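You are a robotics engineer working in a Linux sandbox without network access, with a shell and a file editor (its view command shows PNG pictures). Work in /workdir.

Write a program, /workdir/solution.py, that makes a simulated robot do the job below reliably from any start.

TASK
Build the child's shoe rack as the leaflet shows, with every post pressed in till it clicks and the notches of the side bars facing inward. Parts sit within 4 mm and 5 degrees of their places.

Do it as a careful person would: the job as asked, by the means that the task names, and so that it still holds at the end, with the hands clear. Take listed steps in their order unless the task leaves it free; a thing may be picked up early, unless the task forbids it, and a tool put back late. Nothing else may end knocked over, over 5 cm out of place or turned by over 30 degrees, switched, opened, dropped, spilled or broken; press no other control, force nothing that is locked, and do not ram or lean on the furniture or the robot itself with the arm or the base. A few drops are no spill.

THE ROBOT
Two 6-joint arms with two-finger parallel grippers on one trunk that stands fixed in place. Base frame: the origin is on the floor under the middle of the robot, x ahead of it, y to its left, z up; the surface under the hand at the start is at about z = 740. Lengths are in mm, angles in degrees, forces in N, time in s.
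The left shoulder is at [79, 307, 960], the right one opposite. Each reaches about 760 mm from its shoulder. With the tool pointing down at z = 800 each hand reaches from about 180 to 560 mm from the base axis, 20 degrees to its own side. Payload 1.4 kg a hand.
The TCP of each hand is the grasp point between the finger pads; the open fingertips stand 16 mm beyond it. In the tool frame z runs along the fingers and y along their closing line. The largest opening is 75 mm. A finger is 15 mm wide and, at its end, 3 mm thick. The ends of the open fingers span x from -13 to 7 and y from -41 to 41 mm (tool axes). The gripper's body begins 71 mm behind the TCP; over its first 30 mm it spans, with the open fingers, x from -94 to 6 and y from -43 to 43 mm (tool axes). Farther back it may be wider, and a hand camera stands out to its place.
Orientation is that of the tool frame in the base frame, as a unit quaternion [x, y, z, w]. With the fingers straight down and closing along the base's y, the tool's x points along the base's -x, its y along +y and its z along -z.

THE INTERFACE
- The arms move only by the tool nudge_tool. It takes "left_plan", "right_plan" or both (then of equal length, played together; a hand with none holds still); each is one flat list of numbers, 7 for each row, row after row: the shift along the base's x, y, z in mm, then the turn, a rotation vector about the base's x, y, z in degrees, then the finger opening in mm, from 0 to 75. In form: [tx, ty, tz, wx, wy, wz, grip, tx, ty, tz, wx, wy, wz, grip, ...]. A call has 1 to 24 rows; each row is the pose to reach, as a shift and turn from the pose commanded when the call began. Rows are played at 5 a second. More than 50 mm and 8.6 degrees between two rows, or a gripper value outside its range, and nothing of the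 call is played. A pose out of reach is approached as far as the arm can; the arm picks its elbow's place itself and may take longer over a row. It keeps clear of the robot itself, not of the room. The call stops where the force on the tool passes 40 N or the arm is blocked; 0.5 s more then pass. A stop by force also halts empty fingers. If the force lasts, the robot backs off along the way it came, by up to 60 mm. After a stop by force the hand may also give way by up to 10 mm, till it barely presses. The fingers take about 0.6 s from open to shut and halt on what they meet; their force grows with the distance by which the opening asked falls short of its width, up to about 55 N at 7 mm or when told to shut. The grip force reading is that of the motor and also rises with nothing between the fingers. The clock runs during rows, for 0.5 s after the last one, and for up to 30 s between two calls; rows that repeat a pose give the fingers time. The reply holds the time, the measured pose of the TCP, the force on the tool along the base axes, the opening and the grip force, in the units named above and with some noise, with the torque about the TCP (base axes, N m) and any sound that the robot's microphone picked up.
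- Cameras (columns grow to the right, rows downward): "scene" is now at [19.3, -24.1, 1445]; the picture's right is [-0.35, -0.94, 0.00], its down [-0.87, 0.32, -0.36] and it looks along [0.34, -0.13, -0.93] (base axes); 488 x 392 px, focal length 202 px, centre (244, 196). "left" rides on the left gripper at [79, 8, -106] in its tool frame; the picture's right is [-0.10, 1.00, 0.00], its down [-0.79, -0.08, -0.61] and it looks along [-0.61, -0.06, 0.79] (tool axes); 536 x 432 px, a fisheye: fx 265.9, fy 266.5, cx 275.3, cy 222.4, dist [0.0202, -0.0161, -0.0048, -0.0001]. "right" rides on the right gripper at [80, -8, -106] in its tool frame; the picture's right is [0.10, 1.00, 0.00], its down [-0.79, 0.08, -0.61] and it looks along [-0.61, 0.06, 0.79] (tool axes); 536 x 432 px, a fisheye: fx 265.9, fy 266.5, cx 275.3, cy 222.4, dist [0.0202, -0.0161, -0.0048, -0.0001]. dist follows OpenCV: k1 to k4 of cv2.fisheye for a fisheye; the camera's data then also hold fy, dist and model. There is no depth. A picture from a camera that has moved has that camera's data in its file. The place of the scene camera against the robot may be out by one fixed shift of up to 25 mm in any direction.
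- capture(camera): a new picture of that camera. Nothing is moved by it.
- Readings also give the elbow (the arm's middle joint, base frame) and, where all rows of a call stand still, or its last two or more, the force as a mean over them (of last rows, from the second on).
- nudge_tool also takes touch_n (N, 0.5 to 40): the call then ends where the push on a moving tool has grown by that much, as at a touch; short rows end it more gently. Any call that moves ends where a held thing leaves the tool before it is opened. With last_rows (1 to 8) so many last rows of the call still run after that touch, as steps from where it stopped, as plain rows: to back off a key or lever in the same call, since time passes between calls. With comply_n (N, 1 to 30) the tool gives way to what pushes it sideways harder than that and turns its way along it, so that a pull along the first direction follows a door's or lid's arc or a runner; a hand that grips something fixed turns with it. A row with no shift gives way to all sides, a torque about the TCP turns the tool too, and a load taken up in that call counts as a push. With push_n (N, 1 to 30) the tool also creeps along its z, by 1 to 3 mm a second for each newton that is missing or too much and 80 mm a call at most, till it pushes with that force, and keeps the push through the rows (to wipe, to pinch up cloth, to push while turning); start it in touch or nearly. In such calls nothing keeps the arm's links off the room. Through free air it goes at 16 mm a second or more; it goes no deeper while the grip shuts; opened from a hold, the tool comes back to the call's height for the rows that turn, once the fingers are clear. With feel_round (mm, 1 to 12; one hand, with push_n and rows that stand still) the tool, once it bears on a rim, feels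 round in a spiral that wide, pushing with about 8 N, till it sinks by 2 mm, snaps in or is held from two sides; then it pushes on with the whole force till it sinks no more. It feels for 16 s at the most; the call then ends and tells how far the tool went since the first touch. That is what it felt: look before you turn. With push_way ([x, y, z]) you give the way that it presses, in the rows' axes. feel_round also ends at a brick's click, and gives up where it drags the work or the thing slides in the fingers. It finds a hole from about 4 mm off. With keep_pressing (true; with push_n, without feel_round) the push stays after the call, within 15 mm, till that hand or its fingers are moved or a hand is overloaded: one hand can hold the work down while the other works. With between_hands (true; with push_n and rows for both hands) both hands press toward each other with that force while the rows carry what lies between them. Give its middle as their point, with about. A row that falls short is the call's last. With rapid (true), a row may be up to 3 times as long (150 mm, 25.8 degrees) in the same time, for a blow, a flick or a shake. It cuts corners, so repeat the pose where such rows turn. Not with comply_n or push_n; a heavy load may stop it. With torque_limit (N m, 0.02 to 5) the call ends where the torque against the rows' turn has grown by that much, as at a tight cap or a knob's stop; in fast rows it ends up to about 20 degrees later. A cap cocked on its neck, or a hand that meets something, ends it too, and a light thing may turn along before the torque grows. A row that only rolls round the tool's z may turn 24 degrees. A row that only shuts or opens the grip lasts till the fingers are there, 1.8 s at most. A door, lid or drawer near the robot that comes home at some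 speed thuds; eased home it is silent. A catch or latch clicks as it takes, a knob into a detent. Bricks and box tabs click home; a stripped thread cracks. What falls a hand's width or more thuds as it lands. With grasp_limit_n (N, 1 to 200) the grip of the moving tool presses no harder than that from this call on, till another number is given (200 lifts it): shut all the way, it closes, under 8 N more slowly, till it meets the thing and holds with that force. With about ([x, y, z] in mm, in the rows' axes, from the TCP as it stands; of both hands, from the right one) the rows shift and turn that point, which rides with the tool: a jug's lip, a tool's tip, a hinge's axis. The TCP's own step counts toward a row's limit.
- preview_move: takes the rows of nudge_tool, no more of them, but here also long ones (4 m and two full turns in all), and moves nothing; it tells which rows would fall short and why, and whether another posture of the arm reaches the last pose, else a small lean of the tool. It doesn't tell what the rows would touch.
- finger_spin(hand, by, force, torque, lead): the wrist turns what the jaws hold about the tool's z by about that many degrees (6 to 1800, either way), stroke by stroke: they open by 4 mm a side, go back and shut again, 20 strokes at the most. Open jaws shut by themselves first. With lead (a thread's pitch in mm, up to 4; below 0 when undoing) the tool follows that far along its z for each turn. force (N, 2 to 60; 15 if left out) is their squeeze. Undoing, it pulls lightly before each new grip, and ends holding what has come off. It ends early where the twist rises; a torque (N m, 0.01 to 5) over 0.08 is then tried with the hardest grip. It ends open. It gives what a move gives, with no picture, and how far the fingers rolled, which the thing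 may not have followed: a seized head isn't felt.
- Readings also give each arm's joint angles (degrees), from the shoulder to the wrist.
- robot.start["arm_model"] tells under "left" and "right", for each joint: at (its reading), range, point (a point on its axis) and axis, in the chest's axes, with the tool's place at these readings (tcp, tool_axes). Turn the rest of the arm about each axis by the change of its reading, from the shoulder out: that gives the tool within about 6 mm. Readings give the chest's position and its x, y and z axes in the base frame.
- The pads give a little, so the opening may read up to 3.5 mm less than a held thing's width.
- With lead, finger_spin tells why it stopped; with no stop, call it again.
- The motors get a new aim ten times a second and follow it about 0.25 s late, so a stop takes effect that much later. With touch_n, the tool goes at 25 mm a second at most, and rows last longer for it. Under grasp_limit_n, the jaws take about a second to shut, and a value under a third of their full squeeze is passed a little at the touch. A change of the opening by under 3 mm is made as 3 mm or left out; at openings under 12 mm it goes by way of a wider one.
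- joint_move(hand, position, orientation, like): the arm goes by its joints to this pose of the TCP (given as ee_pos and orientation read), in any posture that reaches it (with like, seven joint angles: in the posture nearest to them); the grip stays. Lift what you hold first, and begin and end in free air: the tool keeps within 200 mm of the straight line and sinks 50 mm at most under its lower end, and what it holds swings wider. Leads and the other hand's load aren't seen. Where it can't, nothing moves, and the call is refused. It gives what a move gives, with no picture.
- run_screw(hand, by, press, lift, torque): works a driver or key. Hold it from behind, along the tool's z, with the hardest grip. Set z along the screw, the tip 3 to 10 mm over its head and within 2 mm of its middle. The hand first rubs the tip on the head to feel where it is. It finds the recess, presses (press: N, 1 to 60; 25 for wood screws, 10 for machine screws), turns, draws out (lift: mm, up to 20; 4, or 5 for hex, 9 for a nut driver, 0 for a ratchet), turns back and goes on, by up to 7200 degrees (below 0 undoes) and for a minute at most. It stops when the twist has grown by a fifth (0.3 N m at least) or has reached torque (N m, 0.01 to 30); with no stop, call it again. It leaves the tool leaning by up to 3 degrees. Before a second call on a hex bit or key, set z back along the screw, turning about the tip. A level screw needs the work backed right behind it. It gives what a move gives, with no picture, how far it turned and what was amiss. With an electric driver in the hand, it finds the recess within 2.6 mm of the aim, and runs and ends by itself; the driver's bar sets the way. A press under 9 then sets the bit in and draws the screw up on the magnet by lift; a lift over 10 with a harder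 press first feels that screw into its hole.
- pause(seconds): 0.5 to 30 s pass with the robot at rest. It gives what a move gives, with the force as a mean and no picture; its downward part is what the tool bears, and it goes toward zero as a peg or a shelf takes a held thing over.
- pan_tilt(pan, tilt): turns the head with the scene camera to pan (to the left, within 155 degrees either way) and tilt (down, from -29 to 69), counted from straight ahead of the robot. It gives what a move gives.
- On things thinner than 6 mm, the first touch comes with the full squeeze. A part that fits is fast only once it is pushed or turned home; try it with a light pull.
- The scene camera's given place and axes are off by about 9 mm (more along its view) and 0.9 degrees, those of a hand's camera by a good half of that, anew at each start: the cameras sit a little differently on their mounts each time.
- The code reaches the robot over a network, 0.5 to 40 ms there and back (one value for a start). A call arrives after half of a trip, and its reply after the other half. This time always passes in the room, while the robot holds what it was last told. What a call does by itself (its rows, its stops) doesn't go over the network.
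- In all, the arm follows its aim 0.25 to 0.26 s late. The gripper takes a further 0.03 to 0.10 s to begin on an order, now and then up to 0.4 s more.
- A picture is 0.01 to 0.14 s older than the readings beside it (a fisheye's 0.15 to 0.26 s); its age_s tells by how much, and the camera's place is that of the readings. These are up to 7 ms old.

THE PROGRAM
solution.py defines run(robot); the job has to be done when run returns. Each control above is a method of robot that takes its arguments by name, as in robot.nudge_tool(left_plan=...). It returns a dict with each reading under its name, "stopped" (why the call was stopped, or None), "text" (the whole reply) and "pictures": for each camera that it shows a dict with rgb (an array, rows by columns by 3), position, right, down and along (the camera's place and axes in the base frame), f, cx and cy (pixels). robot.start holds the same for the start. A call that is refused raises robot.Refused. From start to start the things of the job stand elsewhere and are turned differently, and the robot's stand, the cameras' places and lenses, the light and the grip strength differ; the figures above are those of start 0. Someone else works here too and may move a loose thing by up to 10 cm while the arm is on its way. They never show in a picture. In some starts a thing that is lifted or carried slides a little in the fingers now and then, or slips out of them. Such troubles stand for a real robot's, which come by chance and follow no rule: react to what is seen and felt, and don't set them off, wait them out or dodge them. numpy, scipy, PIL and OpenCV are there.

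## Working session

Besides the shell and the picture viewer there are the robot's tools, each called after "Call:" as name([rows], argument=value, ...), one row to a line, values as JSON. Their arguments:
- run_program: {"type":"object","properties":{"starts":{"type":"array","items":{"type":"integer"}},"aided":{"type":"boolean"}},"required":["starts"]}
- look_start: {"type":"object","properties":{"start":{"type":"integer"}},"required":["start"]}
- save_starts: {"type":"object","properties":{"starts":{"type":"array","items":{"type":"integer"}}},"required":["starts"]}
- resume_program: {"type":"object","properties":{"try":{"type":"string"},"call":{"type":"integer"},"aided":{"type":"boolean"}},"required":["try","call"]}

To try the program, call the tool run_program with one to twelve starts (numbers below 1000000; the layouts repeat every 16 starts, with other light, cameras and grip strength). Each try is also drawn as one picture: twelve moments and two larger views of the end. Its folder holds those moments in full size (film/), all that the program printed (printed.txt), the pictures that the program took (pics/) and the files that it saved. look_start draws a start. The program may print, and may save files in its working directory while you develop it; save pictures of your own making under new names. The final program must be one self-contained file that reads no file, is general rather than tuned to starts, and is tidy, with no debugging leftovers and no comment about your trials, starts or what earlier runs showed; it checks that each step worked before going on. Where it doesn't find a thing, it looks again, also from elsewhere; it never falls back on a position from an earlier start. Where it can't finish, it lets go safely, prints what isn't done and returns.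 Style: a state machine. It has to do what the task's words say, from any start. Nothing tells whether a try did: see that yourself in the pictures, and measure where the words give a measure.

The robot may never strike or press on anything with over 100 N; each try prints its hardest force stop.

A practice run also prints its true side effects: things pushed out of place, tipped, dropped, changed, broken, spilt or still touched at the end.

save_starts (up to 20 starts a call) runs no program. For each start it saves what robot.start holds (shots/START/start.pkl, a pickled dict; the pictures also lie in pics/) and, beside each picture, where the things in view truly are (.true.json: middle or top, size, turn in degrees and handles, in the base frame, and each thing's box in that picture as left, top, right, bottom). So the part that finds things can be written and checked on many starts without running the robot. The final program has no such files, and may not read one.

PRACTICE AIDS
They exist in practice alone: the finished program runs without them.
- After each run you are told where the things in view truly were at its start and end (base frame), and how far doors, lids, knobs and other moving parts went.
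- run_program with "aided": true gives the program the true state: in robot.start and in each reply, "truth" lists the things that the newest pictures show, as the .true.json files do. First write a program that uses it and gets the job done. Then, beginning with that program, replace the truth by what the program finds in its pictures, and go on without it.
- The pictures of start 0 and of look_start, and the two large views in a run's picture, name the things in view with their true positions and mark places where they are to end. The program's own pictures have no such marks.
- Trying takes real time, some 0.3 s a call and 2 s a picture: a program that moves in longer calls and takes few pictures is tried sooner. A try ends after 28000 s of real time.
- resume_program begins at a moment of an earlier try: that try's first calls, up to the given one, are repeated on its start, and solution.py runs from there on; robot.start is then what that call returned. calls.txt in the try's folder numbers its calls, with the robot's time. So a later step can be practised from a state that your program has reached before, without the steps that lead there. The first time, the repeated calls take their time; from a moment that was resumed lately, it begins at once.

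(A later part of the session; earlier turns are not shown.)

```bash
cd /workdir; cat src/g_plan.py
```

```text
# ---------------------------------------------------------------- choosing grasps, relays and viewpoints

Grasp = collections.namedtuple("Grasp", "pose opening cost firm")
Move = collections.namedtuple("Move", "cost action hand part place tool opening partner", defaults=[None])
HOVER = 55.0
SPINS = np.array([turn("z", angle) for angle in range(0, 360, 15)])


def pinch(point, azimuth, tilt, depth):
    """A hand that has the point on the middle line of its pads, this far beyond the TCP."""
    return tool(point, azimuth, tilt) @ at(6 - 0.4 * depth, 0, -depth)


def rod_grasps(opening, rows):
    return [Grasp(flip @ pinch([0, 0, along], 0, tilt, depth), opening, cost, True)
            for along, tilt, depth, cost in rows for flip in (np.eye(4), turn("y", 180))]


def bar_grasps(rows):
    return [Grasp(turn("z", side) @ at(0, 0, 21) @ turn("y", roll) @ pinch([0, along, 0], 90, tilt, depth),
                  46 if roll else 38, cost, not roll) for along, tilt, roll, depth, cost in rows for side in (0, 180)]


BAR_GRASPS = bar_grasps(
    [(0, 0, 0, 4, 0.1), (0, 15, 0, 4, 0), (0, 30, 0, 4, 0.3), (0, 45, 0, 4, 1), (0, -15, 0, 4, 0.6),
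     (-21, 0, 0, 4, 0.8), (-21, 30, 0, 4, 0.8), (21, 0, 0, 4, 0.8), (-46, 15, 0, 4, 2), (-46, 45, 0, 4, 3.5)]
    + [(along, tilt, 0, 8, 1.2) for along in (-21, 0, 21) for tilt in (-20, -10, 0)] + [(33, tilt, 0, 8, 2) for tilt in (-8, 8)]
    + [(0, tilt, side * roll, 6, roll / 5) for tilt in (0, 25) for roll in (15, 26, 37) for side in (-1, 1)]
    + [(along, tilt, roll, 9, 2) for along, tilt in ((-50, 35), (50, -20), (-50, 0)) for roll in (-90, 90, 180)])
GRASPS = {
    POST: rod_grasps(36, [(42, 30, 0, 0), (42, 43, 0, 0.5), (42, 15, 0, 0.8), (33, 62, 9, 3), (33, 90, 9, 5),
                          (-33, 90, 9, 5), (33, -55, 9, 4)]),
    RAIL: rod_grasps(30, [(0, 90, 6, 0), (0, 70, 6, 0.5), (0, 110, 6, 0.5), (45, 90, 6, 1), (45, 70, 6, 1.3),
                          (-45, 90, 6, 1), (0, 90, 10.5, 1.5), (45, 80, 10.5, 2.5), (-45, 90, 10.5, 2.5)]),
    MIDDLE_BAR: BAR_GRASPS, TOP_BAR: BAR_GRASPS}


def moved_with(kind, old, new, T):
    """Pose T, moved as a part has moved from old to new; a rod's turn about itself or end for end doesn't count."""
    if kind.round:
        a, b = old[:3, 2], new[:3, 2]
        new = pose(aligned(a, np.sign(a @ b) * b)[:3, :3] @ old[:3, :3], new[:3, 3])
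    return new @ inv(old) @ T


def way_in(purpose, T):
    """The direction in which a hand comes to its pose."""
    if purpose == "meet":
        return T[..., :3, 2]
    across = T[..., :3, 1] * (purpose == "pick")
    return unit(across * across[..., 2:] - UP)


class Planner:
    """Rates hand poses by reach and clearance, and finds the cheapest chain of grasps that brings a part to its seat."""

    RELAY = {"hand_over": 3.0, "set_down": 4.0}

    def __init__(self, belief, room, sight, start):
        self.belief, self.room, self.sight = belief, room, sight
        self.random, self.whim = np.random.default_rng(2), 0.0
        self.fields = {hand: View(hand, start["pictures"][hand]) for hand in HANDS}
        for hand, field in self.fields.items():
            field.cover_hand(MOUNTS[hand], WIDE)
            field.open = cv2.erode(field.open, np.ones((21, 21)))

    def rate(self, hand, T, opening, purpose, part):
        """The cost of each pose in an array: infinite if the hand can't come to it."""
        kin = self.belief.kin[hand]
        q = kin.inverse(np.array([shifted(T, -d * way_in(purpose, T)) for d in (0, 0.4 * HOVER, HOVER + 10)]))
        margin = kin.margin(q).min(0)
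        cost = np.where(margin > 5, (np.maximum(22 - margin, 0) / 9) ** 2, np.inf)
        if purpose != "meet":
            cost[T[:, 2, 2] > -0.25] = np.inf
        i = np.flatnonzero(np.isfinite(cost))
        if len(i):
            gaps = self.room.clearance(hand, q[:, i], opening, ignore=[part], alone=True)
            gap = np.minimum(gaps.min(0), gaps[-1] - 6)
            cost[i] += np.where(gap > 0, (np.maximum(12 - gap, 0) / 6) ** 2, np.inf)
            lever = kin.jacobian(q[0, i], T[i, :3, 3])[:, 2]
            give = np.sum(lever ** 2 / Arm.STIFFNESS, 1)
            cost[i] += (give / 5.5) ** 3 * (1 if purpose == "press" else 0.3) + 0.3 * (q[0, i, 5] / 1.5) ** 2
            if purpose == "press":
                aim = q[0, i] - 24 * lever / Arm.STIFFNESS
                cost[i] += 12 * ((kin.margin(aim) < 0) | (self.room.own_gap(self.room.body(hand, aim, opening)) < 0))
            if part.kind.round:
                cost[i] += (1 if purpose == "meet" else 12) * T[i, 2, 1] ** 2
        return cost + self.whim * self.random.random(len(cost))

    def options(self, hand, part, grasps, places, purpose):
        """For each place of a part and each grasp: the cost and pose of the hand, a rod being turned as suits best."""
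        spins = SPINS if part.kind.round else SPINS[:1]
        T = np.array(places)[:, None, None] @ spins @ np.array([g.pose for g in grasps])[:, None]
        cost, openings = np.zeros(T.shape[:3]), np.array([g.opening for g in grasps])
        for opening in set(openings):
            some = T[:, openings == opening]
            cost[:, openings == opening] = self.rate(hand, some.reshape(-1, 4, 4), opening, purpose, part).reshape(some.shape[:3])
        return cost.min(2), np.take_along_axis(T, cost.argmin(2)[:, :, None, None, None], 2)[:, :, 0]

    def stations(self, kind):
        """Poses in the air at which a part may go from hand to hand."""
        level = aligned(kind.axis, np.array([0, 1.0, 0])) @ at(*-kind.shape.ball[:3])
        yaws, rolls = ((0, -25, 25), [0]) if kind.round else ([0], range(0, 360, 30))
        return [at(x, 0, z) @ turn("z", yaw + end) @ turn("y", roll) @ level for x, z in ((300, 1080), (380, 1060), (350, 1150))
                for yaw in yaws for end in (0, 180) for roll in rolls]

    def spots(self, part):
        """Poses on the table with free room round them."""
        low, high = self.room.low + 20, self.room.high - 20
        steps = np.arange(2500)[:, None] * [0.81917, 0.67104, 0.5497] + self.whim
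        places = np.r_[low, 0] + steps % 1 * np.r_[high - low, 360]
        places = np.array([at(x, y, TABLE) @ turn("z", angle) @ part.kind.rests[0] for x, y, angle in places])
        balls = moved_balls(places, part.kind.balls)
        inside = np.all((balls[..., :2] > low) & (balls[..., :2] < high), (1, 2))
        return places[inside][self.room.distance(balls[inside] + [0, 0, 14, 0], [part]).min(1) > 13][:300]

    @staticmethod
    def apart(kind, grasps):
        """For each two grasps: nothing if both hands fit on the part at once, else infinity."""
        hands = np.array([moved_balls(g.pose, hand_balls(g.opening + 10)[0]) for g in grasps])
        if kind.round:
            hands[..., 0], hands[..., 1] = norm(hands[..., :2]), 0
        return np.array([np.where(ball_gaps(hands, balls) > 14, 0, np.inf) for balls in hands])

    def relays(self, part, grasps, value, wanted):
        """Lowers the value of each grasp where another hand or the table helps; returns the first moves of these ways.

        Of the awkward grasps, only the wanted ones are followed up on the table.
        """
        kind, moves = part.kind, {}
        price = np.array([g.cost for g in grasps])
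        stations, apart = self.stations(kind), self.apart(kind, grasps)
        air = {hand: self.options(hand, part, grasps, stations, "meet") for hand in HANDS}
        spots = self.spots(part) if kind in BARS else []
        used = {hand: np.flatnonzero(wanted[hand] | (price < 1)) for hand in HANDS}
        table = {hand: self.options(hand, part, [grasps[g] for g in used[hand]], spots, "pick") for hand in HANDS if len(spots)}
        for _, hand in itertools.product(range(2), HANDS):
            other = OTHER[hand]
            total = air[hand][0][:, :, None] + apart + (air[other][0] + price + value[other])[:, None] + self.RELAY["hand_over"]
            for g in np.flatnonzero(total.min((0, 2)) < value[hand]):
                s, k = np.unravel_index(total[:, g].argmin(), total[:, g].shape)
                T, value[hand][g] = air[hand][1][s, g], total[s, g, k]
                place = T @ inv(grasps[g].pose)
                partner = Move(0, "meet", other, part, place, air[other][1][s, k], grasps[k].opening + 10)
                moves[hand, g] = Move(total[s, g, k], "hand_over", hand, part, place, T, grasps[g].opening + 10, partner)
            if table:
                later = np.min([(table[h][0] + (price + value[h])[used[h]]).min(1) for h in HANDS], 0)
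                total = table[hand][0] + later[:, None] + self.RELAY["set_down"]
                for g, costs, tools in zip(used[hand], total.T, table[hand][1].swapaxes(0, 1)):
                    s = costs.argmin()
                    if costs[s] < value[hand][g]:
                        value[hand][g] = costs[s]
                        moves[hand, g] = Move(costs[s], "set_down", hand, part, spots[s], tools[s], grasps[g].opening)
        return moves

    def seatings(self, part, grasps, seat):
        """For each hand and grasp, the cost of bringing the part home; and the moves that do it."""
        place, value, moves = self.belief.shelf.pose @ seat.pose, {}, {}
        places = [place, place @ turn("y", 180)][:1 + part.kind.round]
        for hand in HANDS:
            cost, T = self.options(hand, part, grasps, places, "press" if part.kind is POST else "fit")
            value[hand] = cost.min(0) + [0 if g.firm else np.inf for g in grasps]
            for g, end in enumerate(cost.argmin(0)):
                moves[hand, g] = Move(value[hand][g], "fit", hand, part, place, T[end, g], grasps[g].opening)
        return value, moves

    def pick(self, parts, seats, urgent=()):
        """The best way to take up one of the parts, by preference an urgent one, for one of the seats: a move and its seat."""
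        grasps, found = GRASPS[parts[0].kind], []
        price = np.array([g.cost for g in grasps])
        picks = {(hand, part): self.options(hand, part, grasps, [part.pose], "pick") for hand in HANDS for part in parts}
        wanted = {hand: np.any([np.isfinite(picks[hand, part][0][0]) for part in parts], 0) for hand in HANDS}
        values = {seat: self.seatings(parts[0], grasps, seat)[0] for seat in seats}
        for with_help in (False, True):
            for seat, value in values.items():
                if with_help:
                    self.relays(parts[0], grasps, value, wanted)
                for (hand, part), (cost, T) in picks.items():
                    total = cost[0] + price + value[hand] + (8 if urgent and part not in urgent else 0)
                    g = total.argmin()
                    found.append((Move(total[g], "pick", hand, part, part.pose, T[0, g], grasps[g].opening), seat))
            best = min(found, key=lambda pair: pair[0].cost)
            if best[0].cost < 4.5:
                break
        return best

    def carry(self, part, seat):
        """The best next move for a held part."""
        grasps = [self.present_grasp(part)] + GRASPS[part.kind]
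        value, moves = self.seatings(part, grasps, seat)
        if value[part.hand][0] > 4.5:
            wanted = {hand: np.arange(len(grasps)) < (hand == part.hand) for hand in HANDS}
            moves.update(self.relays(part, grasps, value, wanted))
        return moves[part.hand, 0]

    @staticmethod
    def present_grasp(part):
        return Grasp(inv(part.pose), 46 if part.kind in BARS else GRASPS[part.kind][0].opening, np.inf, True)

    def easiest(self, part, purpose):
        """The best way to take hold of a part where it is."""
        grasps, moves = GRASPS[part.kind], []
        for hand in HANDS:
            cost, T = self.options(hand, part, grasps, [part.pose], purpose)
            moves += [Move(cost[0, g] + grasp.cost, purpose, hand, part, part.pose, T[0, g], grasp.opening)
                      for g, grasp in enumerate(grasps)]
        return min(moves, key=lambda move: move.cost)

    def in_the_way(self, bars, posts):
        """Those of the loose posts that keep a hand from one of the bars."""
        found = []
        for bar in bars:
            with self.room.foreseen((), (POST,)):
                move = self.easiest(bar, "pick")
            if self.easiest(bar, "pick").cost > move.cost + 3:
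                q = self.belief.kin[move.hand].inverse(np.array([shifted(move.tool, rise * UP) for rise in (0, 25, HOVER)]))
                body = self.room.body(move.hand, q, move.opening).reshape(-1, 4)
                found += [post for post in posts if ball_gaps(moved_balls(post.pose, POST.balls), body) < 10]
        return found

    def stow(self, bar, hand, grasp, seats, future):
        """Where to put a bar, held in the grasp, so that it is easy to bring to one of the seats in the future."""
        grasps = [g for g in GRASPS[bar.kind] if g.cost < 1]
        with self.room.foreseen(*future):
            spots, later = self.spots(bar), np.inf
            if not len(spots):
                return Move(np.inf, "set_down", hand, bar, None, None, grasp.opening)
            values = [self.seatings(bar, grasps, seat)[0] for seat in seats]
            for h in HANDS:
                value = np.min([v[h] for v in values], 0).clip(max=2 * self.RELAY["set_down"]) + [g.cost for g in grasps]
                later = np.minimum(later, (self.options(h, bar, grasps, spots, "pick")[0] + value).min(1))
        cost, T = self.options(hand, bar, [grasp], spots, "pick")
        total = cost[:, 0] + later + np.where(self.room.distance(moved_balls(spots, bar.kind.balls) + [0, 0, 14, 0], [bar]).min(1) > 13, 0, np.inf)
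        s = total.argmin()
        return Move(total[s], "set_down", hand, bar, spots[s], T[s, 0], grasp.opening)

    def lookout(self, hand, points, distance, across=None, unlike=(), avoid=None):
        """A pose from which the hand's camera has the points in plain view, if possible along a given line."""
        belief, kin, count, centre = self.belief, self.belief.kin[hand], 4000, points.mean(0)
        azimuth, tilt, right, down, far = self.random.uniform([-150, -15, -0.7, -0.8, 0.75], [150, 65, 0.7, 0.2, 1.5], (count, 5)).T
        T = np.tile(np.eye(4), (count, 1, 1))
        T[:, :3, :3] = Rotation.from_euler("ZY", np.c_[azimuth, 180 - tilt], degrees=True).as_matrix()
        seen_at = apply(MOUNTS[hand], unit(np.c_[right, down, np.ones(count)]) * distance * far[:, None])
        T[:, :3, 3] = centre - (T[:, :3, :3] @ seen_at[..., None])[..., 0]
        T[0] = belief.tool(hand)
        q, cameras = kin.inverse(T), T @ MOUNTS[hand]
        P, rays = apply(np.linalg.inv(cameras), points), centre - cameras[:, :3, 3]
        shown = self.fields[hand].shows(P)
        score = -1.5 * np.abs(np.log(norm(rays) / distance)) + 0.8 * unit(P)[..., 2].min(1)
        score += 2 * np.abs(unit(rays) @ across) if across is not None else -unit(rays)[:, 2]
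        score -= sum(1.5 * np.exp(-norm(cameras[:, :3, 3] - eye) / 90) for eye in unlike)
        score -= 0.15 * np.nan_to_num(norm(q - belief.angles(hand))) + 1e3 * (kin.margin(q) < 10)
        score -= np.nan_to_num(np.maximum(q[:, 4] / DEG - 125, 0) / 20) ** 2
        order = np.argsort(-score - 4 * shown.mean(1))[:500]
        order = order[score[order] > -100]
        if len(order) and avoid is not None:
            order = order[ball_gaps(self.room.body(hand, q[order], WIDE), avoid) > 35]
        order = order[self.room.clearance(hand, q[order], WIDE) > 25][:30] if len(order) else order
        for i in order:
            shown[i] &= self.sight.unhidden(P[i] * 0.95, P[i] * 0.95, None, *self.sight.surroundings(hand, cameras[i]))
        return T[order[np.argmax(score[order] + 4 * shown[order].mean(1))]] if len(order) else None
```

```bash
cd /workdir; sed -n 1,290p src/h_job.py
```

```text
# ---------------------------------------------------------------- the job

FORCES, BAR_FORCES = (16, 20, 24, 28), (10,)


class Seat:
    """Where a part belongs on the shelf, and how deep it goes in. A post is fast only once it has clicked."""

    def __init__(self, name, kind, T, depth):
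        self.name, self.kind, self.pose, self.depth = name, kind, T, depth
        self.part, self.clicks, self.presses, self.troubles = None, 0, 0, 0

    def empty(self):
        self.part, self.clicks, self.presses = None, 0, 0

    def done(self):
        return self.part is not None and (self.clicks > 0 or self.kind is not POST)


def leaflet():
    """The steps of the leaflet, each a list of seats. The shelf's x points to the robot's left, its y toward the robot."""
    steps = []
    for storey, (level, bar) in enumerate((("lower", MIDDLE_BAR), ("upper", TOP_BAR))):
        up = at(0, 0, storey * STOREY)
        sides, rows = (("left", 1), ("right", -1)), (("far", -1), ("middle", 0), ("near", 1))
        steps.append([Seat(f"{level} {row} {side} post", POST, up @ at(x * SOCKET_X, y * SOCKET_Y, POST_MIDDLE), 18)
                      for row, y in rows if y for side, x in sides])
        steps.append([Seat(f"{side} {bar.name}", bar, up @ at(x * SOCKET_X, 0, BAR_FOOT) @ turn("z", 90 + 90 * x), 18)
                      for side, x in sides])
        steps.append([Seat(f"{level} {row} rail", RAIL, up @ at(0, y * NOTCH_PITCH, RAIL_MIDDLE) @ turn("y", 90), 15)
                      for row, y in rows[::-1]])
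    return steps


def feet(kind, T):
    """The lower end of an upright part, or both ends of a level one."""
    ends = apply(T, kind.ends)
    return ends[ends[:, 2] < ends[:, 2].min() + 50]


class Job:
    """The state machine. Each state is a method that returns the name of the next, or raises Trouble."""

    PATIENCE = 10
    PARKS = {"left": tool([300, 470, 1020], 35, 10), "right": tool([300, -470, 1020], -35, 10)}

    def __init__(self, robot):
        self.robot, self.belief, self.arms = robot, Belief(robot.start), {}
        self.room, self.sight = Room(self.belief), Sight(self.belief)
        self.planner = Planner(self.belief, self.room, self.sight, robot.start)
        for hand in HANDS:
            self.arms[hand] = Arm(robot, hand, self.belief, self.arms)
        self.steps = leaflet()
        self.seat, self.move, self.stowed = self.steps[0][0], None, []
        self.zones, self.searches, self.inspections = {}, 0, 0
        self.last_seen = np.array([400.0, 300.0])

    def run(self, state="survey"):
        while state:
            try:
                state = getattr(self, state)()
            except Trouble as trouble:
                print(f"{self.seat.name}, {state}: {trouble}")
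                self.seat.troubles += 1
                state = "finish" if self.seat.troubles > self.PATIENCE else "recover"

    # Getting about.

    def claim(self, hand, T, force=0):
        """The room that an arm needs at T; to press, it has to aim far below."""
        kin = self.belief.kin[hand]
        q = kin.inverse(T)
        bend = self.arms[hand].bend(q, T[:3, 3], -force * UP)
        return self.room.body(hand, q + np.outer([0, 0.35, 0.7, 1.05], bend), 40, self.belief.held(hand)).reshape(-1, 4)

    def reach(self, hand, T, opening=None, way=None, claim=None):
        """Takes a hand to T, exactly if the way in is given. The other hand makes room, also for what is claimed."""
        belief, arm, other = self.belief, self.arms[hand], OTHER[hand]
        q = arm.kin.inverse(T)
        if arm.kin.margin(q) < 1:
            raise NoWay("a pose is out of reach")
        width = max(arm.width, opening or 0)
        may_park = not belief.held(other) and norm(between(belief.tool(other), self.PARKS[other])[:3]) > 60
        needed = np.vstack([self.claim(hand, T)] + ([] if claim is None else [claim]))
        crowded = may_park and ball_gaps(needed, self.room.body(other, belief.angles(other), WIDE)) < 20
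        vias = None if crowded else self.room.route(hand, q, width)
        if vias is None and may_park and T is not self.PARKS[hand]:
            self.reach(other, self.PARKS[other])
        if vias is None:
            vias = self.room.route(hand, q, width)
        if vias is None:
            raise NoWay(f"the {hand} arm finds no free way")
        if opening:
            arm.opening = opening
        if way is None:
            arm.travel([*vias, q])
        else:
            arm.settle(T, way, vias)
        self.check_load(hand)

    def write_off(self, part):
        """The part is not where it was believed to be: it will have to be looked for."""
        self.last_seen = self.belief.where(part)[:2, 3]
        for seat in itertools.chain(*self.steps):
            if seat.part is part:
                seat.empty()
        self.belief.lose(part)

    def check_load(self, hand):
        part = self.belief.held(hand)
        if part and self.arms[hand].width < part.kind.width - 7:
            self.write_off(part)
            raise Trouble(f"the {part.kind.name} has slipped out of the fingers")

    def let_go(self, move, way):
        arm = self.arms[move.hand]
        arm.grip(move.opening)
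        arm.withdraw(-way, HOVER)

    # Looking.

    def look(self, hand):
        """Takes a picture, corrects the belief by it, and looks in it for whatever is missing or has been moved."""
        belief = self.belief
        view = self.sight.view(hand, self.robot.capture(camera=hand)["pictures"][hand])
        self.sight.follow_all(view, belief.known())
        for thing in belief.known():
            if thing.misses == 1 and thing.base is None and thing.kind not in STORES:
                self.unsettle(thing, 2.5)
                self.sight.follow(view, thing)
        self.sight.discover(view, (self.room.window - 480, self.room.window + 10))
        for thing in belief.known():
            if thing.misses >= 3 and thing.kind.width and not (thing.built or thing.hand):
                self.write_off(thing)
        if self.room.low is not None:
            self.room.take_stock()
        return view

    def look_at(self, hand, points, distance, **wishes):
        T = self.planner.lookout(hand, points, distance, **wishes)
        if T is None:
            return None
        try:
            self.reach(hand, T, WIDE)
        except NoWay:
            return None
        return self.look(hand)

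    def look_over(self, hand, zone):
        """Looks at a patch of the table, each time from another side."""
        points = np.array([[min(zone[0] + x, self.room.window), zone[1] + y, TABLE + 20]
                           for x in (-110, 0, 110) for y in (-110, 0, 110)])
        view = self.look_at(hand, points, 330, unlike=self.zones[zone])
        self.zones[zone].append(self.belief.camera(hand)[:3, 3])
        return view

    def unsettle(self, thing, size=1.0):
        """Allows for a thing having slid: between the jaws if it is held, else on what it stands on."""
        if thing.hand:
            frame, doubt = self.belief.tool(thing.hand), spread([3, 0.2, 3], [0.3, 3, 0.3])
        else:
            frame, doubt = at(*thing.pose[:3, 3]), spread([2, 2, 0.02], [0.01, 0.01, 150 / thing.kind.length])
        self.belief.loosen(thing, frame, doubt * size ** 2)

    def misfit(self, part, place):
        """From each foot of a part to where it belongs."""
        gaps = feet(part.kind, place)[None] - feet(part.kind, self.belief.where(part))[:, None]
        return gaps[np.arange(len(gaps)), norm(gaps).argmin(1)]

    def off_centre(self, part, place):
        """How far the part is beside its place; across a rail's notches counts less, since they guide it in."""
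        gaps = (self.misfit(part, place) @ self.belief.shelf.pose[:3, :3])[:, :2]
        return norm(gaps * [1, 0.4 if part.kind is RAIL else 1]).max()

    def unsure(self, part, axes=slice(0, 2)):
        """How well the feet of a part are known against the shelf, in mm: sideways unless other axes are named."""
        T = self.belief.where(part)
        doubt = self.belief.doubt(part, self.belief.thing_moves(self.belief.shelf))
        return max(np.sqrt(np.diag(carried(doubt, T, at(*foot)))[axes].sum()) for foot in feet(part.kind, T))

    def watch(self, hand, part, place, **wishes):
        """The hand looks at the feet of a part from the side, along the jaws if it is held; at a rail, at its nearer end."""
        T = self.belief.where(part)
        points = feet(part.kind, T)
        across = self.belief.tool(part.hand)[:3, 1] if part.hand else np.cross(UP, T[:3, :3] @ part.kind.axis)
        if part.kind is RAIL:
            end = points[norm(points - self.belief.kin[hand].points[0]).argmin()]
            points = np.array([end, end + 0.3 * (place[:3, 3] - end)])
            across = 3 * unit(self.belief.shelf.pose[:3, 1] + 0.65 * UP)
        points = np.vstack([points + rise * UP for rise in (-25, 0, 15)])
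        return self.look_at(hand, points, 210, across=across, **wishes)

    # Taking hold.

    def take_hold(self, move):
        """Comes up to a part, looks whether it still is where it was, and grips it."""
        belief, arm, part = self.belief, self.arms[move.hand], move.part
        way = way_in(move.action, move.tool)
        T = moved_with(part.kind, move.place, belief.where(part), move.tool)
        self.reach(move.hand, shifted(T, -HOVER * way), move.opening, way, self.claim(move.hand, T, FORCES[-1] * (move.action == "press")))
        if not part.base:
            self.unsettle(part)
        seen = part.seen
        self.look(move.hand)
        if part.pose is not None and part.seen == seen and (part.misses or not part.built):
            self.reach(move.hand, shifted(T, -(HOVER + 35) * way), way=way)
            self.look(move.hand)
        if part.pose is None or part.misses:
            if part.pose is not None and not part.hand and not self.belief.shelf.misses:
                self.write_off(part)
            raise Trouble(f"the {part.kind.name} is not where it was")
        before, T = T, moved_with(part.kind, move.place, belief.where(part), move.tool)
        if norm(between(before, T) * [1, 1, 1, 60, 60, 60]) > 22:
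            raise Trouble(f"the {part.kind.name} has been moved")
        for _ in range(3):
            arm.settle(T, way)
            if norm(between(belief.tool(move.hand), T)[:3]) < 2.5:
                break
        arm.grip(0)
        if arm.width < part.kind.width - 7:
            self.let_go(move, way)
            if part.built:
                self.write_off(part)
            raise Trouble(f"the fingers missed the {part.kind.name}")

    def lay_in_jaws(self, part):
        """The jaws have squared the part up, unless their opening shows that it sits askew."""
        across = np.abs(part.pose[1, :3])
        width = part.kind.width if part.kind.round or across[0] > across[2] else 25.3
        if self.arms[part.hand].width < width - 0.3:
            self.belief.clamp(part)
        else:
            self.belief.loosen(part, self.belief.tool(part.hand), spread(2.5, 4))
            self.look(part.hand)

    def push_home(self, hand):
        """Presses a post ever harder till it clicks; a bar only needs a light push."""
        arm, seat = self.arms[hand], self.seat
        q, seat.presses = arm.q, seat.presses + 1
        try:
            for force in FORCES if seat.kind is POST else BAR_FORCES:
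                if not arm.clicks:
                    arm.press(q, self.belief.tool(hand)[:3, 3], force)
        except Trouble as trouble:
            print(f"{seat.name}: {trouble}")
        seat.clicks += arm.take_clicks()
        arm.relax(q)
        self.unsettle(self.belief.shelf, 0.7)

    def future_of(self, kind):
        """The seats for a kind of bar; and which seats will be filled, and which loose kinds used up, by its turn."""
        step = next(i for i, step in enumerate(self.steps) if step[0].kind is kind)
        filled = [seat for seat in itertools.chain(*self.steps[:step]) if not seat.part]
        return self.steps[step], (filled, (POST, MIDDLE_BAR) if kind is TOP_BAR else ())

    def loose(self, *kinds):
        return [t for t in self.belief.of(*kinds) if t.pose is not None and not t.built]

    def rescue(self):
        """A move that takes up a bar which the growing rack would put out of reach, if there is such a bar."""
        for bar in self.loose(*BARS):
            seats, future = self.future_of(bar.kind)
            if future[0] and self.stowed.count(bar) < 2:
                with self.room.foreseen(*future):
                    later = self.planner.easiest(bar, "pick").cost
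                if later > 7:
                    move = self.planner.easiest(bar, "pick")
                    grasp = Grasp(inv(bar.pose) @ move.tool, move.opening, 0, True)
                    if move.cost < later - 4 and np.isfinite(self.planner.stow(bar, move.hand, grasp, seats, future).cost):
                        self.stowed.append(bar)
                        return move
        return None

    # The states.

    def survey(self):
        """Finds the shelf from the head, then the other things and the arms' errors from the hands."""
        belief, room = self.belief, self.room
        for hand in HANDS:
            self.reach(hand, self.PARKS[hand], WIDE)
        for head in (None, (0, 58), (-15, 66), (15, 50)):
            if head:
                self.robot.pan_tilt(pan=head[0], tilt=head[1])
            overview = self.sight.view("scene", self.robot.capture(camera="scene")["pictures"]["scene"])
            self.sight.discover(overview, (150, 700))
            if belief.shelf.pose is not None:
                break
        else:
            raise Trouble("the shelf is not to be seen")
        room.window, room.leaflet, room.leaflet_end = self.sight.back_of_table(overview) - np.array([15, 15, -15])
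```

```bash
cd /workdir; sed -n 291,570p src/h_job.py
```

```text
        x, y = belief.shelf.pose[:2, 3]
        zones = [(x, y + 130), (x - 90, y + 330), (x + 100, y + 330), (x, y - 130), (x - 60, y - 330), (x + 60, y - 330),
                 (x, y + 500), (x - 130, y), (x + 130, y)]
        self.zones = {zone: [] for zone in zones}
        for hand, tour in (("left", zones[:3]), ("right", zones[3:6])):
            views = [view for view in (self.look_over(hand, zone) for zone in tour) if view]
            if not views or not self.sight.find_fingers(hand, views):
                raise Trouble(f"the {hand} camera doesn't make out its fingers")
        for zone in zones[6:] + zones:
            if len(belief.known()) < len(KIT) and self.searches < 6:
                self.searches += 1
                self.look_over("left" if zone[1] >= y else "right", zone)
        if any(store.pose is None for store in belief.of(*STORES)):
            raise Trouble("the post block or the rail holder is not to be seen")
        room.window, room.leaflet, room.leaflet_end = self.sight.back_of_table(overview) - np.array([3, 3, -8])
        room.take_stock()
        return "choose"

    def choose(self):
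        """Picks the next seat in the leaflet's order, and the part and hand for it."""
        if self.room.low is None:
            return "survey"
        if any(self.belief.held(hand) for hand in HANDS):
            return "carry"
        seats = next((left for left in ([s for s in step if not s.done()] for step in self.steps) if left), None)
        if not seats:
            return "inspect"
        self.seat = next((seat for seat in seats if seat.part), seats[0])
        self.planner.whim = min(self.seat.troubles, 3) * 0.7
        if self.seat.part:
            return "press"
        self.move = self.rescue()
        if self.move:
            return "pick"
        parts = self.loose(self.seat.kind)
        if not parts:
            return "search"
        urgent = self.planner.in_the_way(self.loose(MIDDLE_BAR), parts) if self.seat.kind is POST else ()
        self.move, self.seat = self.planner.pick(parts, seats if self.seat.kind in BARS else seats[:1], urgent)
        if np.isinf(self.move.cost):
            if any(t.pose is None for t in self.belief.of(self.seat.kind)):
                return "search"
            raise Trouble(f"no hand can bring a {self.seat.kind.name} there")
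        return "pick"

    def search(self):
        """Looks over the table for a missing part, first near where one was last seen."""
        self.searches += 1
        if self.searches % 4 == 0:
            self.seat.troubles += 1
        if self.seat.troubles > self.PATIENCE:
            raise Trouble(f"no {self.seat.kind.name} is to be found")
        zone = min(self.zones, key=lambda z: norm(z - self.last_seen) + 130 * len(self.zones[z]))
        self.look_over("left" if zone[1] + 30 * (-1) ** self.searches > 0 else "right", zone)
        return "choose"

    def pick(self):
        move = self.move
        self.take_hold(move)
        store = move.part.base
        self.belief.hand_to(move.part, move.hand)
        if store:
            self.unsettle(store, 0.6)
        self.arms[move.hand].withdraw(UP, HOVER)
        self.check_load(move.hand)
        self.lay_in_jaws(move.part)
        return "carry"

    def carry(self):
        part = next(self.belief.held(hand) for hand in HANDS if self.belief.held(hand))
        if part.kind is self.seat.kind:
            self.move = self.planner.carry(part, self.seat)
        else:
            self.move = self.planner.stow(part, part.hand, self.planner.present_grasp(part), *self.future_of(part.kind))
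        if np.isinf(self.move.cost):
            self.lay_aside(part)
            raise Trouble(f"the {part.kind.name} is held so that it can't be fitted")
        return self.move.action

    def hand_over(self):
        move, part = self.move, self.move.part
        self.reach(move.hand, move.tool)
        self.unsettle(part)
        self.look(move.hand)
        self.take_hold(move.partner)
        self.belief.hand_to(part, move.partner.hand)
        self.let_go(move, way_in("meet", move.tool))
        self.check_load(move.partner.hand)
        self.lay_in_jaws(part)
        return "carry"

    def set_down(self):
        """Stands a bar on the table, to take it anew with another grasp or hand."""
        belief, move, part = self.belief, self.move, self.move.part
        self.reach(move.hand, shifted(move.tool, HOVER * UP), way=-UP, claim=self.claim(move.hand, move.tool))
        self.unsettle(part)
        self.look(move.hand)
        T = shifted(move.place @ inv(part.pose), -UP)
        if self.room.clearance(move.hand, belief.kin[move.hand].inverse(T), move.opening) < -4:
            raise Trouble("the bar has slid in the fingers")
        self.arms[move.hand].settle(T, -UP)
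        belief.put(part, move.place, spread([2, 2, 0.2], [0.2, 0.2, 2]), belief.shelf)
        part.base = None
        self.let_go(move, way_in("pick", move.tool))
        return "choose"

    def fit(self):
        """Lines the held part up over its seat by both cameras, and lowers it in."""
        belief, move, seat, part = self.belief, self.move, self.seat, self.move.part
        arm, watcher, eyes = self.arms[move.hand], OTHER[move.hand], []

        def place():
            return belief.shelf.pose @ seat.pose

        def goal(gap):
            return shifted(moved_with(part.kind, move.tool @ part.pose, place(), move.tool), gap * UP)

        claim = self.claim(move.hand, goal(0), {POST: FORCES[-1], RAIL: 4}.get(part.kind, BAR_FORCES[-1]))
        self.reach(move.hand, goal(seat.depth + 25), way=-UP, claim=claim)
        self.unsettle(part)
        self.unsettle(belief.shelf, 0.5)
        self.look(move.hand)
        for _ in range(3):
            seen = part.seen
            self.watch(watcher, part, place(), unlike=eyes, avoid=claim)
            eyes.append(belief.camera(watcher)[:3, 3])
            if part.seen > seen and self.unsure(part) < 1.3:
                break
        if self.unsure(part) > 2.5 or belief.shelf.misses:
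            raise Trouble(f"the {part.kind.name} and its seat are not seen well enough")
        shift = between(move.tool, goal(0))
        if norm(shift[:3]) > 25 or np.isinf(self.planner.rate(move.hand, goal(0)[None], move.opening, "fit", part)[0]):
            raise Trouble(f"the {part.kind.name} or the shelf has moved")
        for _ in range(3):
            self.hover(arm, goal(seat.depth + 5), place())
            self.look(watcher)
            self.hover(arm, goal(seat.depth + 5), place(), 1.0)
            arm.take_clicks()
            arm.glide(goal(-0.5), -UP, seat.depth + 5, 4.5)
            if arm.clicks or self.is_in(part, place(), watcher):
                return "secure"
            arm.withdraw(UP, 14)
            self.unsettle(part, 0.4)
            self.unsettle(belief.shelf)
            self.look(move.hand)
        raise Trouble(f"the {part.kind.name} doesn't go in")

    def hover(self, arm, T, place, good=0.0):
        """Settles over a seat till the held part is lined up with it."""
        for _ in range(4):
            if self.off_centre(self.belief.held(arm.hand), place) < good:
                break
            arm.settle(T, -UP)
            self.check_load(arm.hand)
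            good = max(good, 1.0) + 0.15

    def is_in(self, part, place, watcher):
        """Whether the held part has sunk into its seat; a level one may have tipped, so the picture has to tell."""
        if part.kind is not POST:
            self.belief.jolt(part.hand)
            self.unsettle(part, 0.7)
            self.unsettle(self.belief.shelf, 0.5)
            self.look(watcher)
            self.belief.jolt(part.hand)
        return np.abs(self.misfit(part, place)[:, 2]).max() < 7

    def secure(self):
        """The part is in its seat: it is pressed home, and the hand lets go."""
        belief, move, seat, part = self.belief, self.move, self.seat, self.move.part
        belief.put(part, belief.shelf.pose @ seat.pose, SEATED, belief.shelf)
        seat.part, part.built, part.side = part, True, 9
        if part.kind is not RAIL:
            self.push_home(move.hand)
        self.let_go(move, -UP)
        self.unsettle(belief.shelf, 0.5)
        if part.kind is not POST and not self.lies_in(seat):
            raise Trouble(f"the {part.kind.name} has not sunk into its place")
        return "choose"

    def lies_in(self, seat):
        """Measures where a rail or bar lies; if that is not in its seat, it counts as a loose part again."""
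        belief, part = self.belief, seat.part
        for rise, doubt in ((0, spread(2.5, 0.8)), (6, spread(6, 2.5))):
            belief.put(part, shifted(belief.shelf.pose @ seat.pose, rise * UP), doubt, belief.shelf)
            for hand in HANDS:
                self.look(hand)
            for hand in HANDS:
                if self.unsure(part, [2]) > 1.8 and part.misses < 2:
                    self.watch(hand, part, part.pose)
            if self.unsure(part, [2]) < 2.5:
                break
        else:
            self.write_off(part)
            return False
        place = belief.shelf.pose @ seat.pose
        if norm(self.misfit(part, place)).max() < 5.5:
            belief.put(part, place, spread([0.3, 0.8, 1.2], 0.2) if part.kind is RAIL else SEATED, belief.shelf)
            return True
        seat.empty()
        part.base, part.built = None, False
        return False

    def press(self):
        """Takes hold of a post that has not clicked yet, and presses it again."""
        seat = self.seat
        if seat.presses >= 3:
            print(f"{seat.name}: pressed with the full force, but no click was heard")
            seat.clicks = 1
            return "choose"
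        move = self.move = self.planner.easiest(seat.part, "press")
        if np.isinf(move.cost):
            raise Trouble("no hand can press it")
        self.take_hold(move)
        self.push_home(move.hand)
        self.let_go(move, -UP)
        return "choose"

    def inspect(self):
        """Looks the finished rack over from both sides."""
        belief = self.belief
        self.inspections += 1
        for hand, x in zip(HANDS, (SOCKET_X, -SOCKET_X)):
            points = [(k * x, y, RAIL_MIDDLE + z) for k in (1, 0.4) for y in (-NOTCH_PITCH, NOTCH_PITCH) for z in (0, STOREY)]
            self.look_at(hand, apply(belief.shelf.pose, points), 300, across=belief.shelf.pose[:3, 1])
        rails = [seat for step in self.steps for seat in step if seat.kind is RAIL]
        suspects = [seat for seat in rails if seat.part.misses and self.inspections < 3]
        return "finish" if all([self.lies_in(seat) for seat in suspects]) else "choose"

    def recover(self):
        """Frees the hands from wherever they are, so that the job can be planned anew."""
        for hand, arm in self.arms.items():
            self.check_load(hand)
            part = self.belief.held(hand)
            if not part and arm.opening == 0:
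                arm.grip(max(36, arm.width + 20))
            gap = self.room.clearance(hand, self.belief.angles(hand), arm.width, part)
            if gap < 10:
                near_other = gap < self.room.clearance(hand, self.belief.angles(hand), arm.width, part, alone=True)
                arm.withdraw(-self.belief.tool(hand)[:3, 2] if near_other else UP, 45)
        return "choose"

    def lay_aside(self, part):
        """Lowers a held part onto a free place on the table, and lets go."""
        hand, room = part.hand, self.room
        kin = self.belief.kin[hand]
        for x, y, azimuth, tilt in self.planner.random.uniform([*room.low, -90, 0], [*room.high, 90, 45], (400, 4)):
            T = tool([x, y, TABLE], azimuth, tilt)
            balls = np.vstack([moved_balls(T @ part.pose, part.kind.balls), moved_balls(T, hand_balls(40)[0])])
            T = shifted(T, (TABLE + 2 - np.min(balls[:, 2] - balls[:, 3])) * UP)
            q = kin.inverse(np.array([shifted(T, rise * UP) for rise in (0, 15, HOVER)]))
            if kin.margin(q).min() > 8 and room.clearance(hand, q[1:], 40, part, alone=True).min() > 14:
                self.reach(hand, shifted(T, HOVER * UP), way=-UP, claim=self.claim(hand, T))
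                self.arms[hand].settle(T, -UP)
                self.write_off(part)
                self.let_go(Move(0, "set_down", hand, part, None, T, 40), -UP)
                return

    def finish(self):
        """Puts down what is still held, takes the hands away and says what is not done."""
        for hand in HANDS:
            try:
                self.recover()
                if self.belief.held(hand):
                    self.lay_aside(self.belief.held(hand))
                self.reach(hand, self.PARKS[hand])
            except Trouble as trouble:
                print(f"the {hand} hand is not parked: {trouble}")
        missing = [seat.name for step in self.steps for seat in step if not seat.done()]
        print("Not done: " + ", ".join(missing) if missing else "The rack is built.")


def run(robot):
    Job(robot).run()
```

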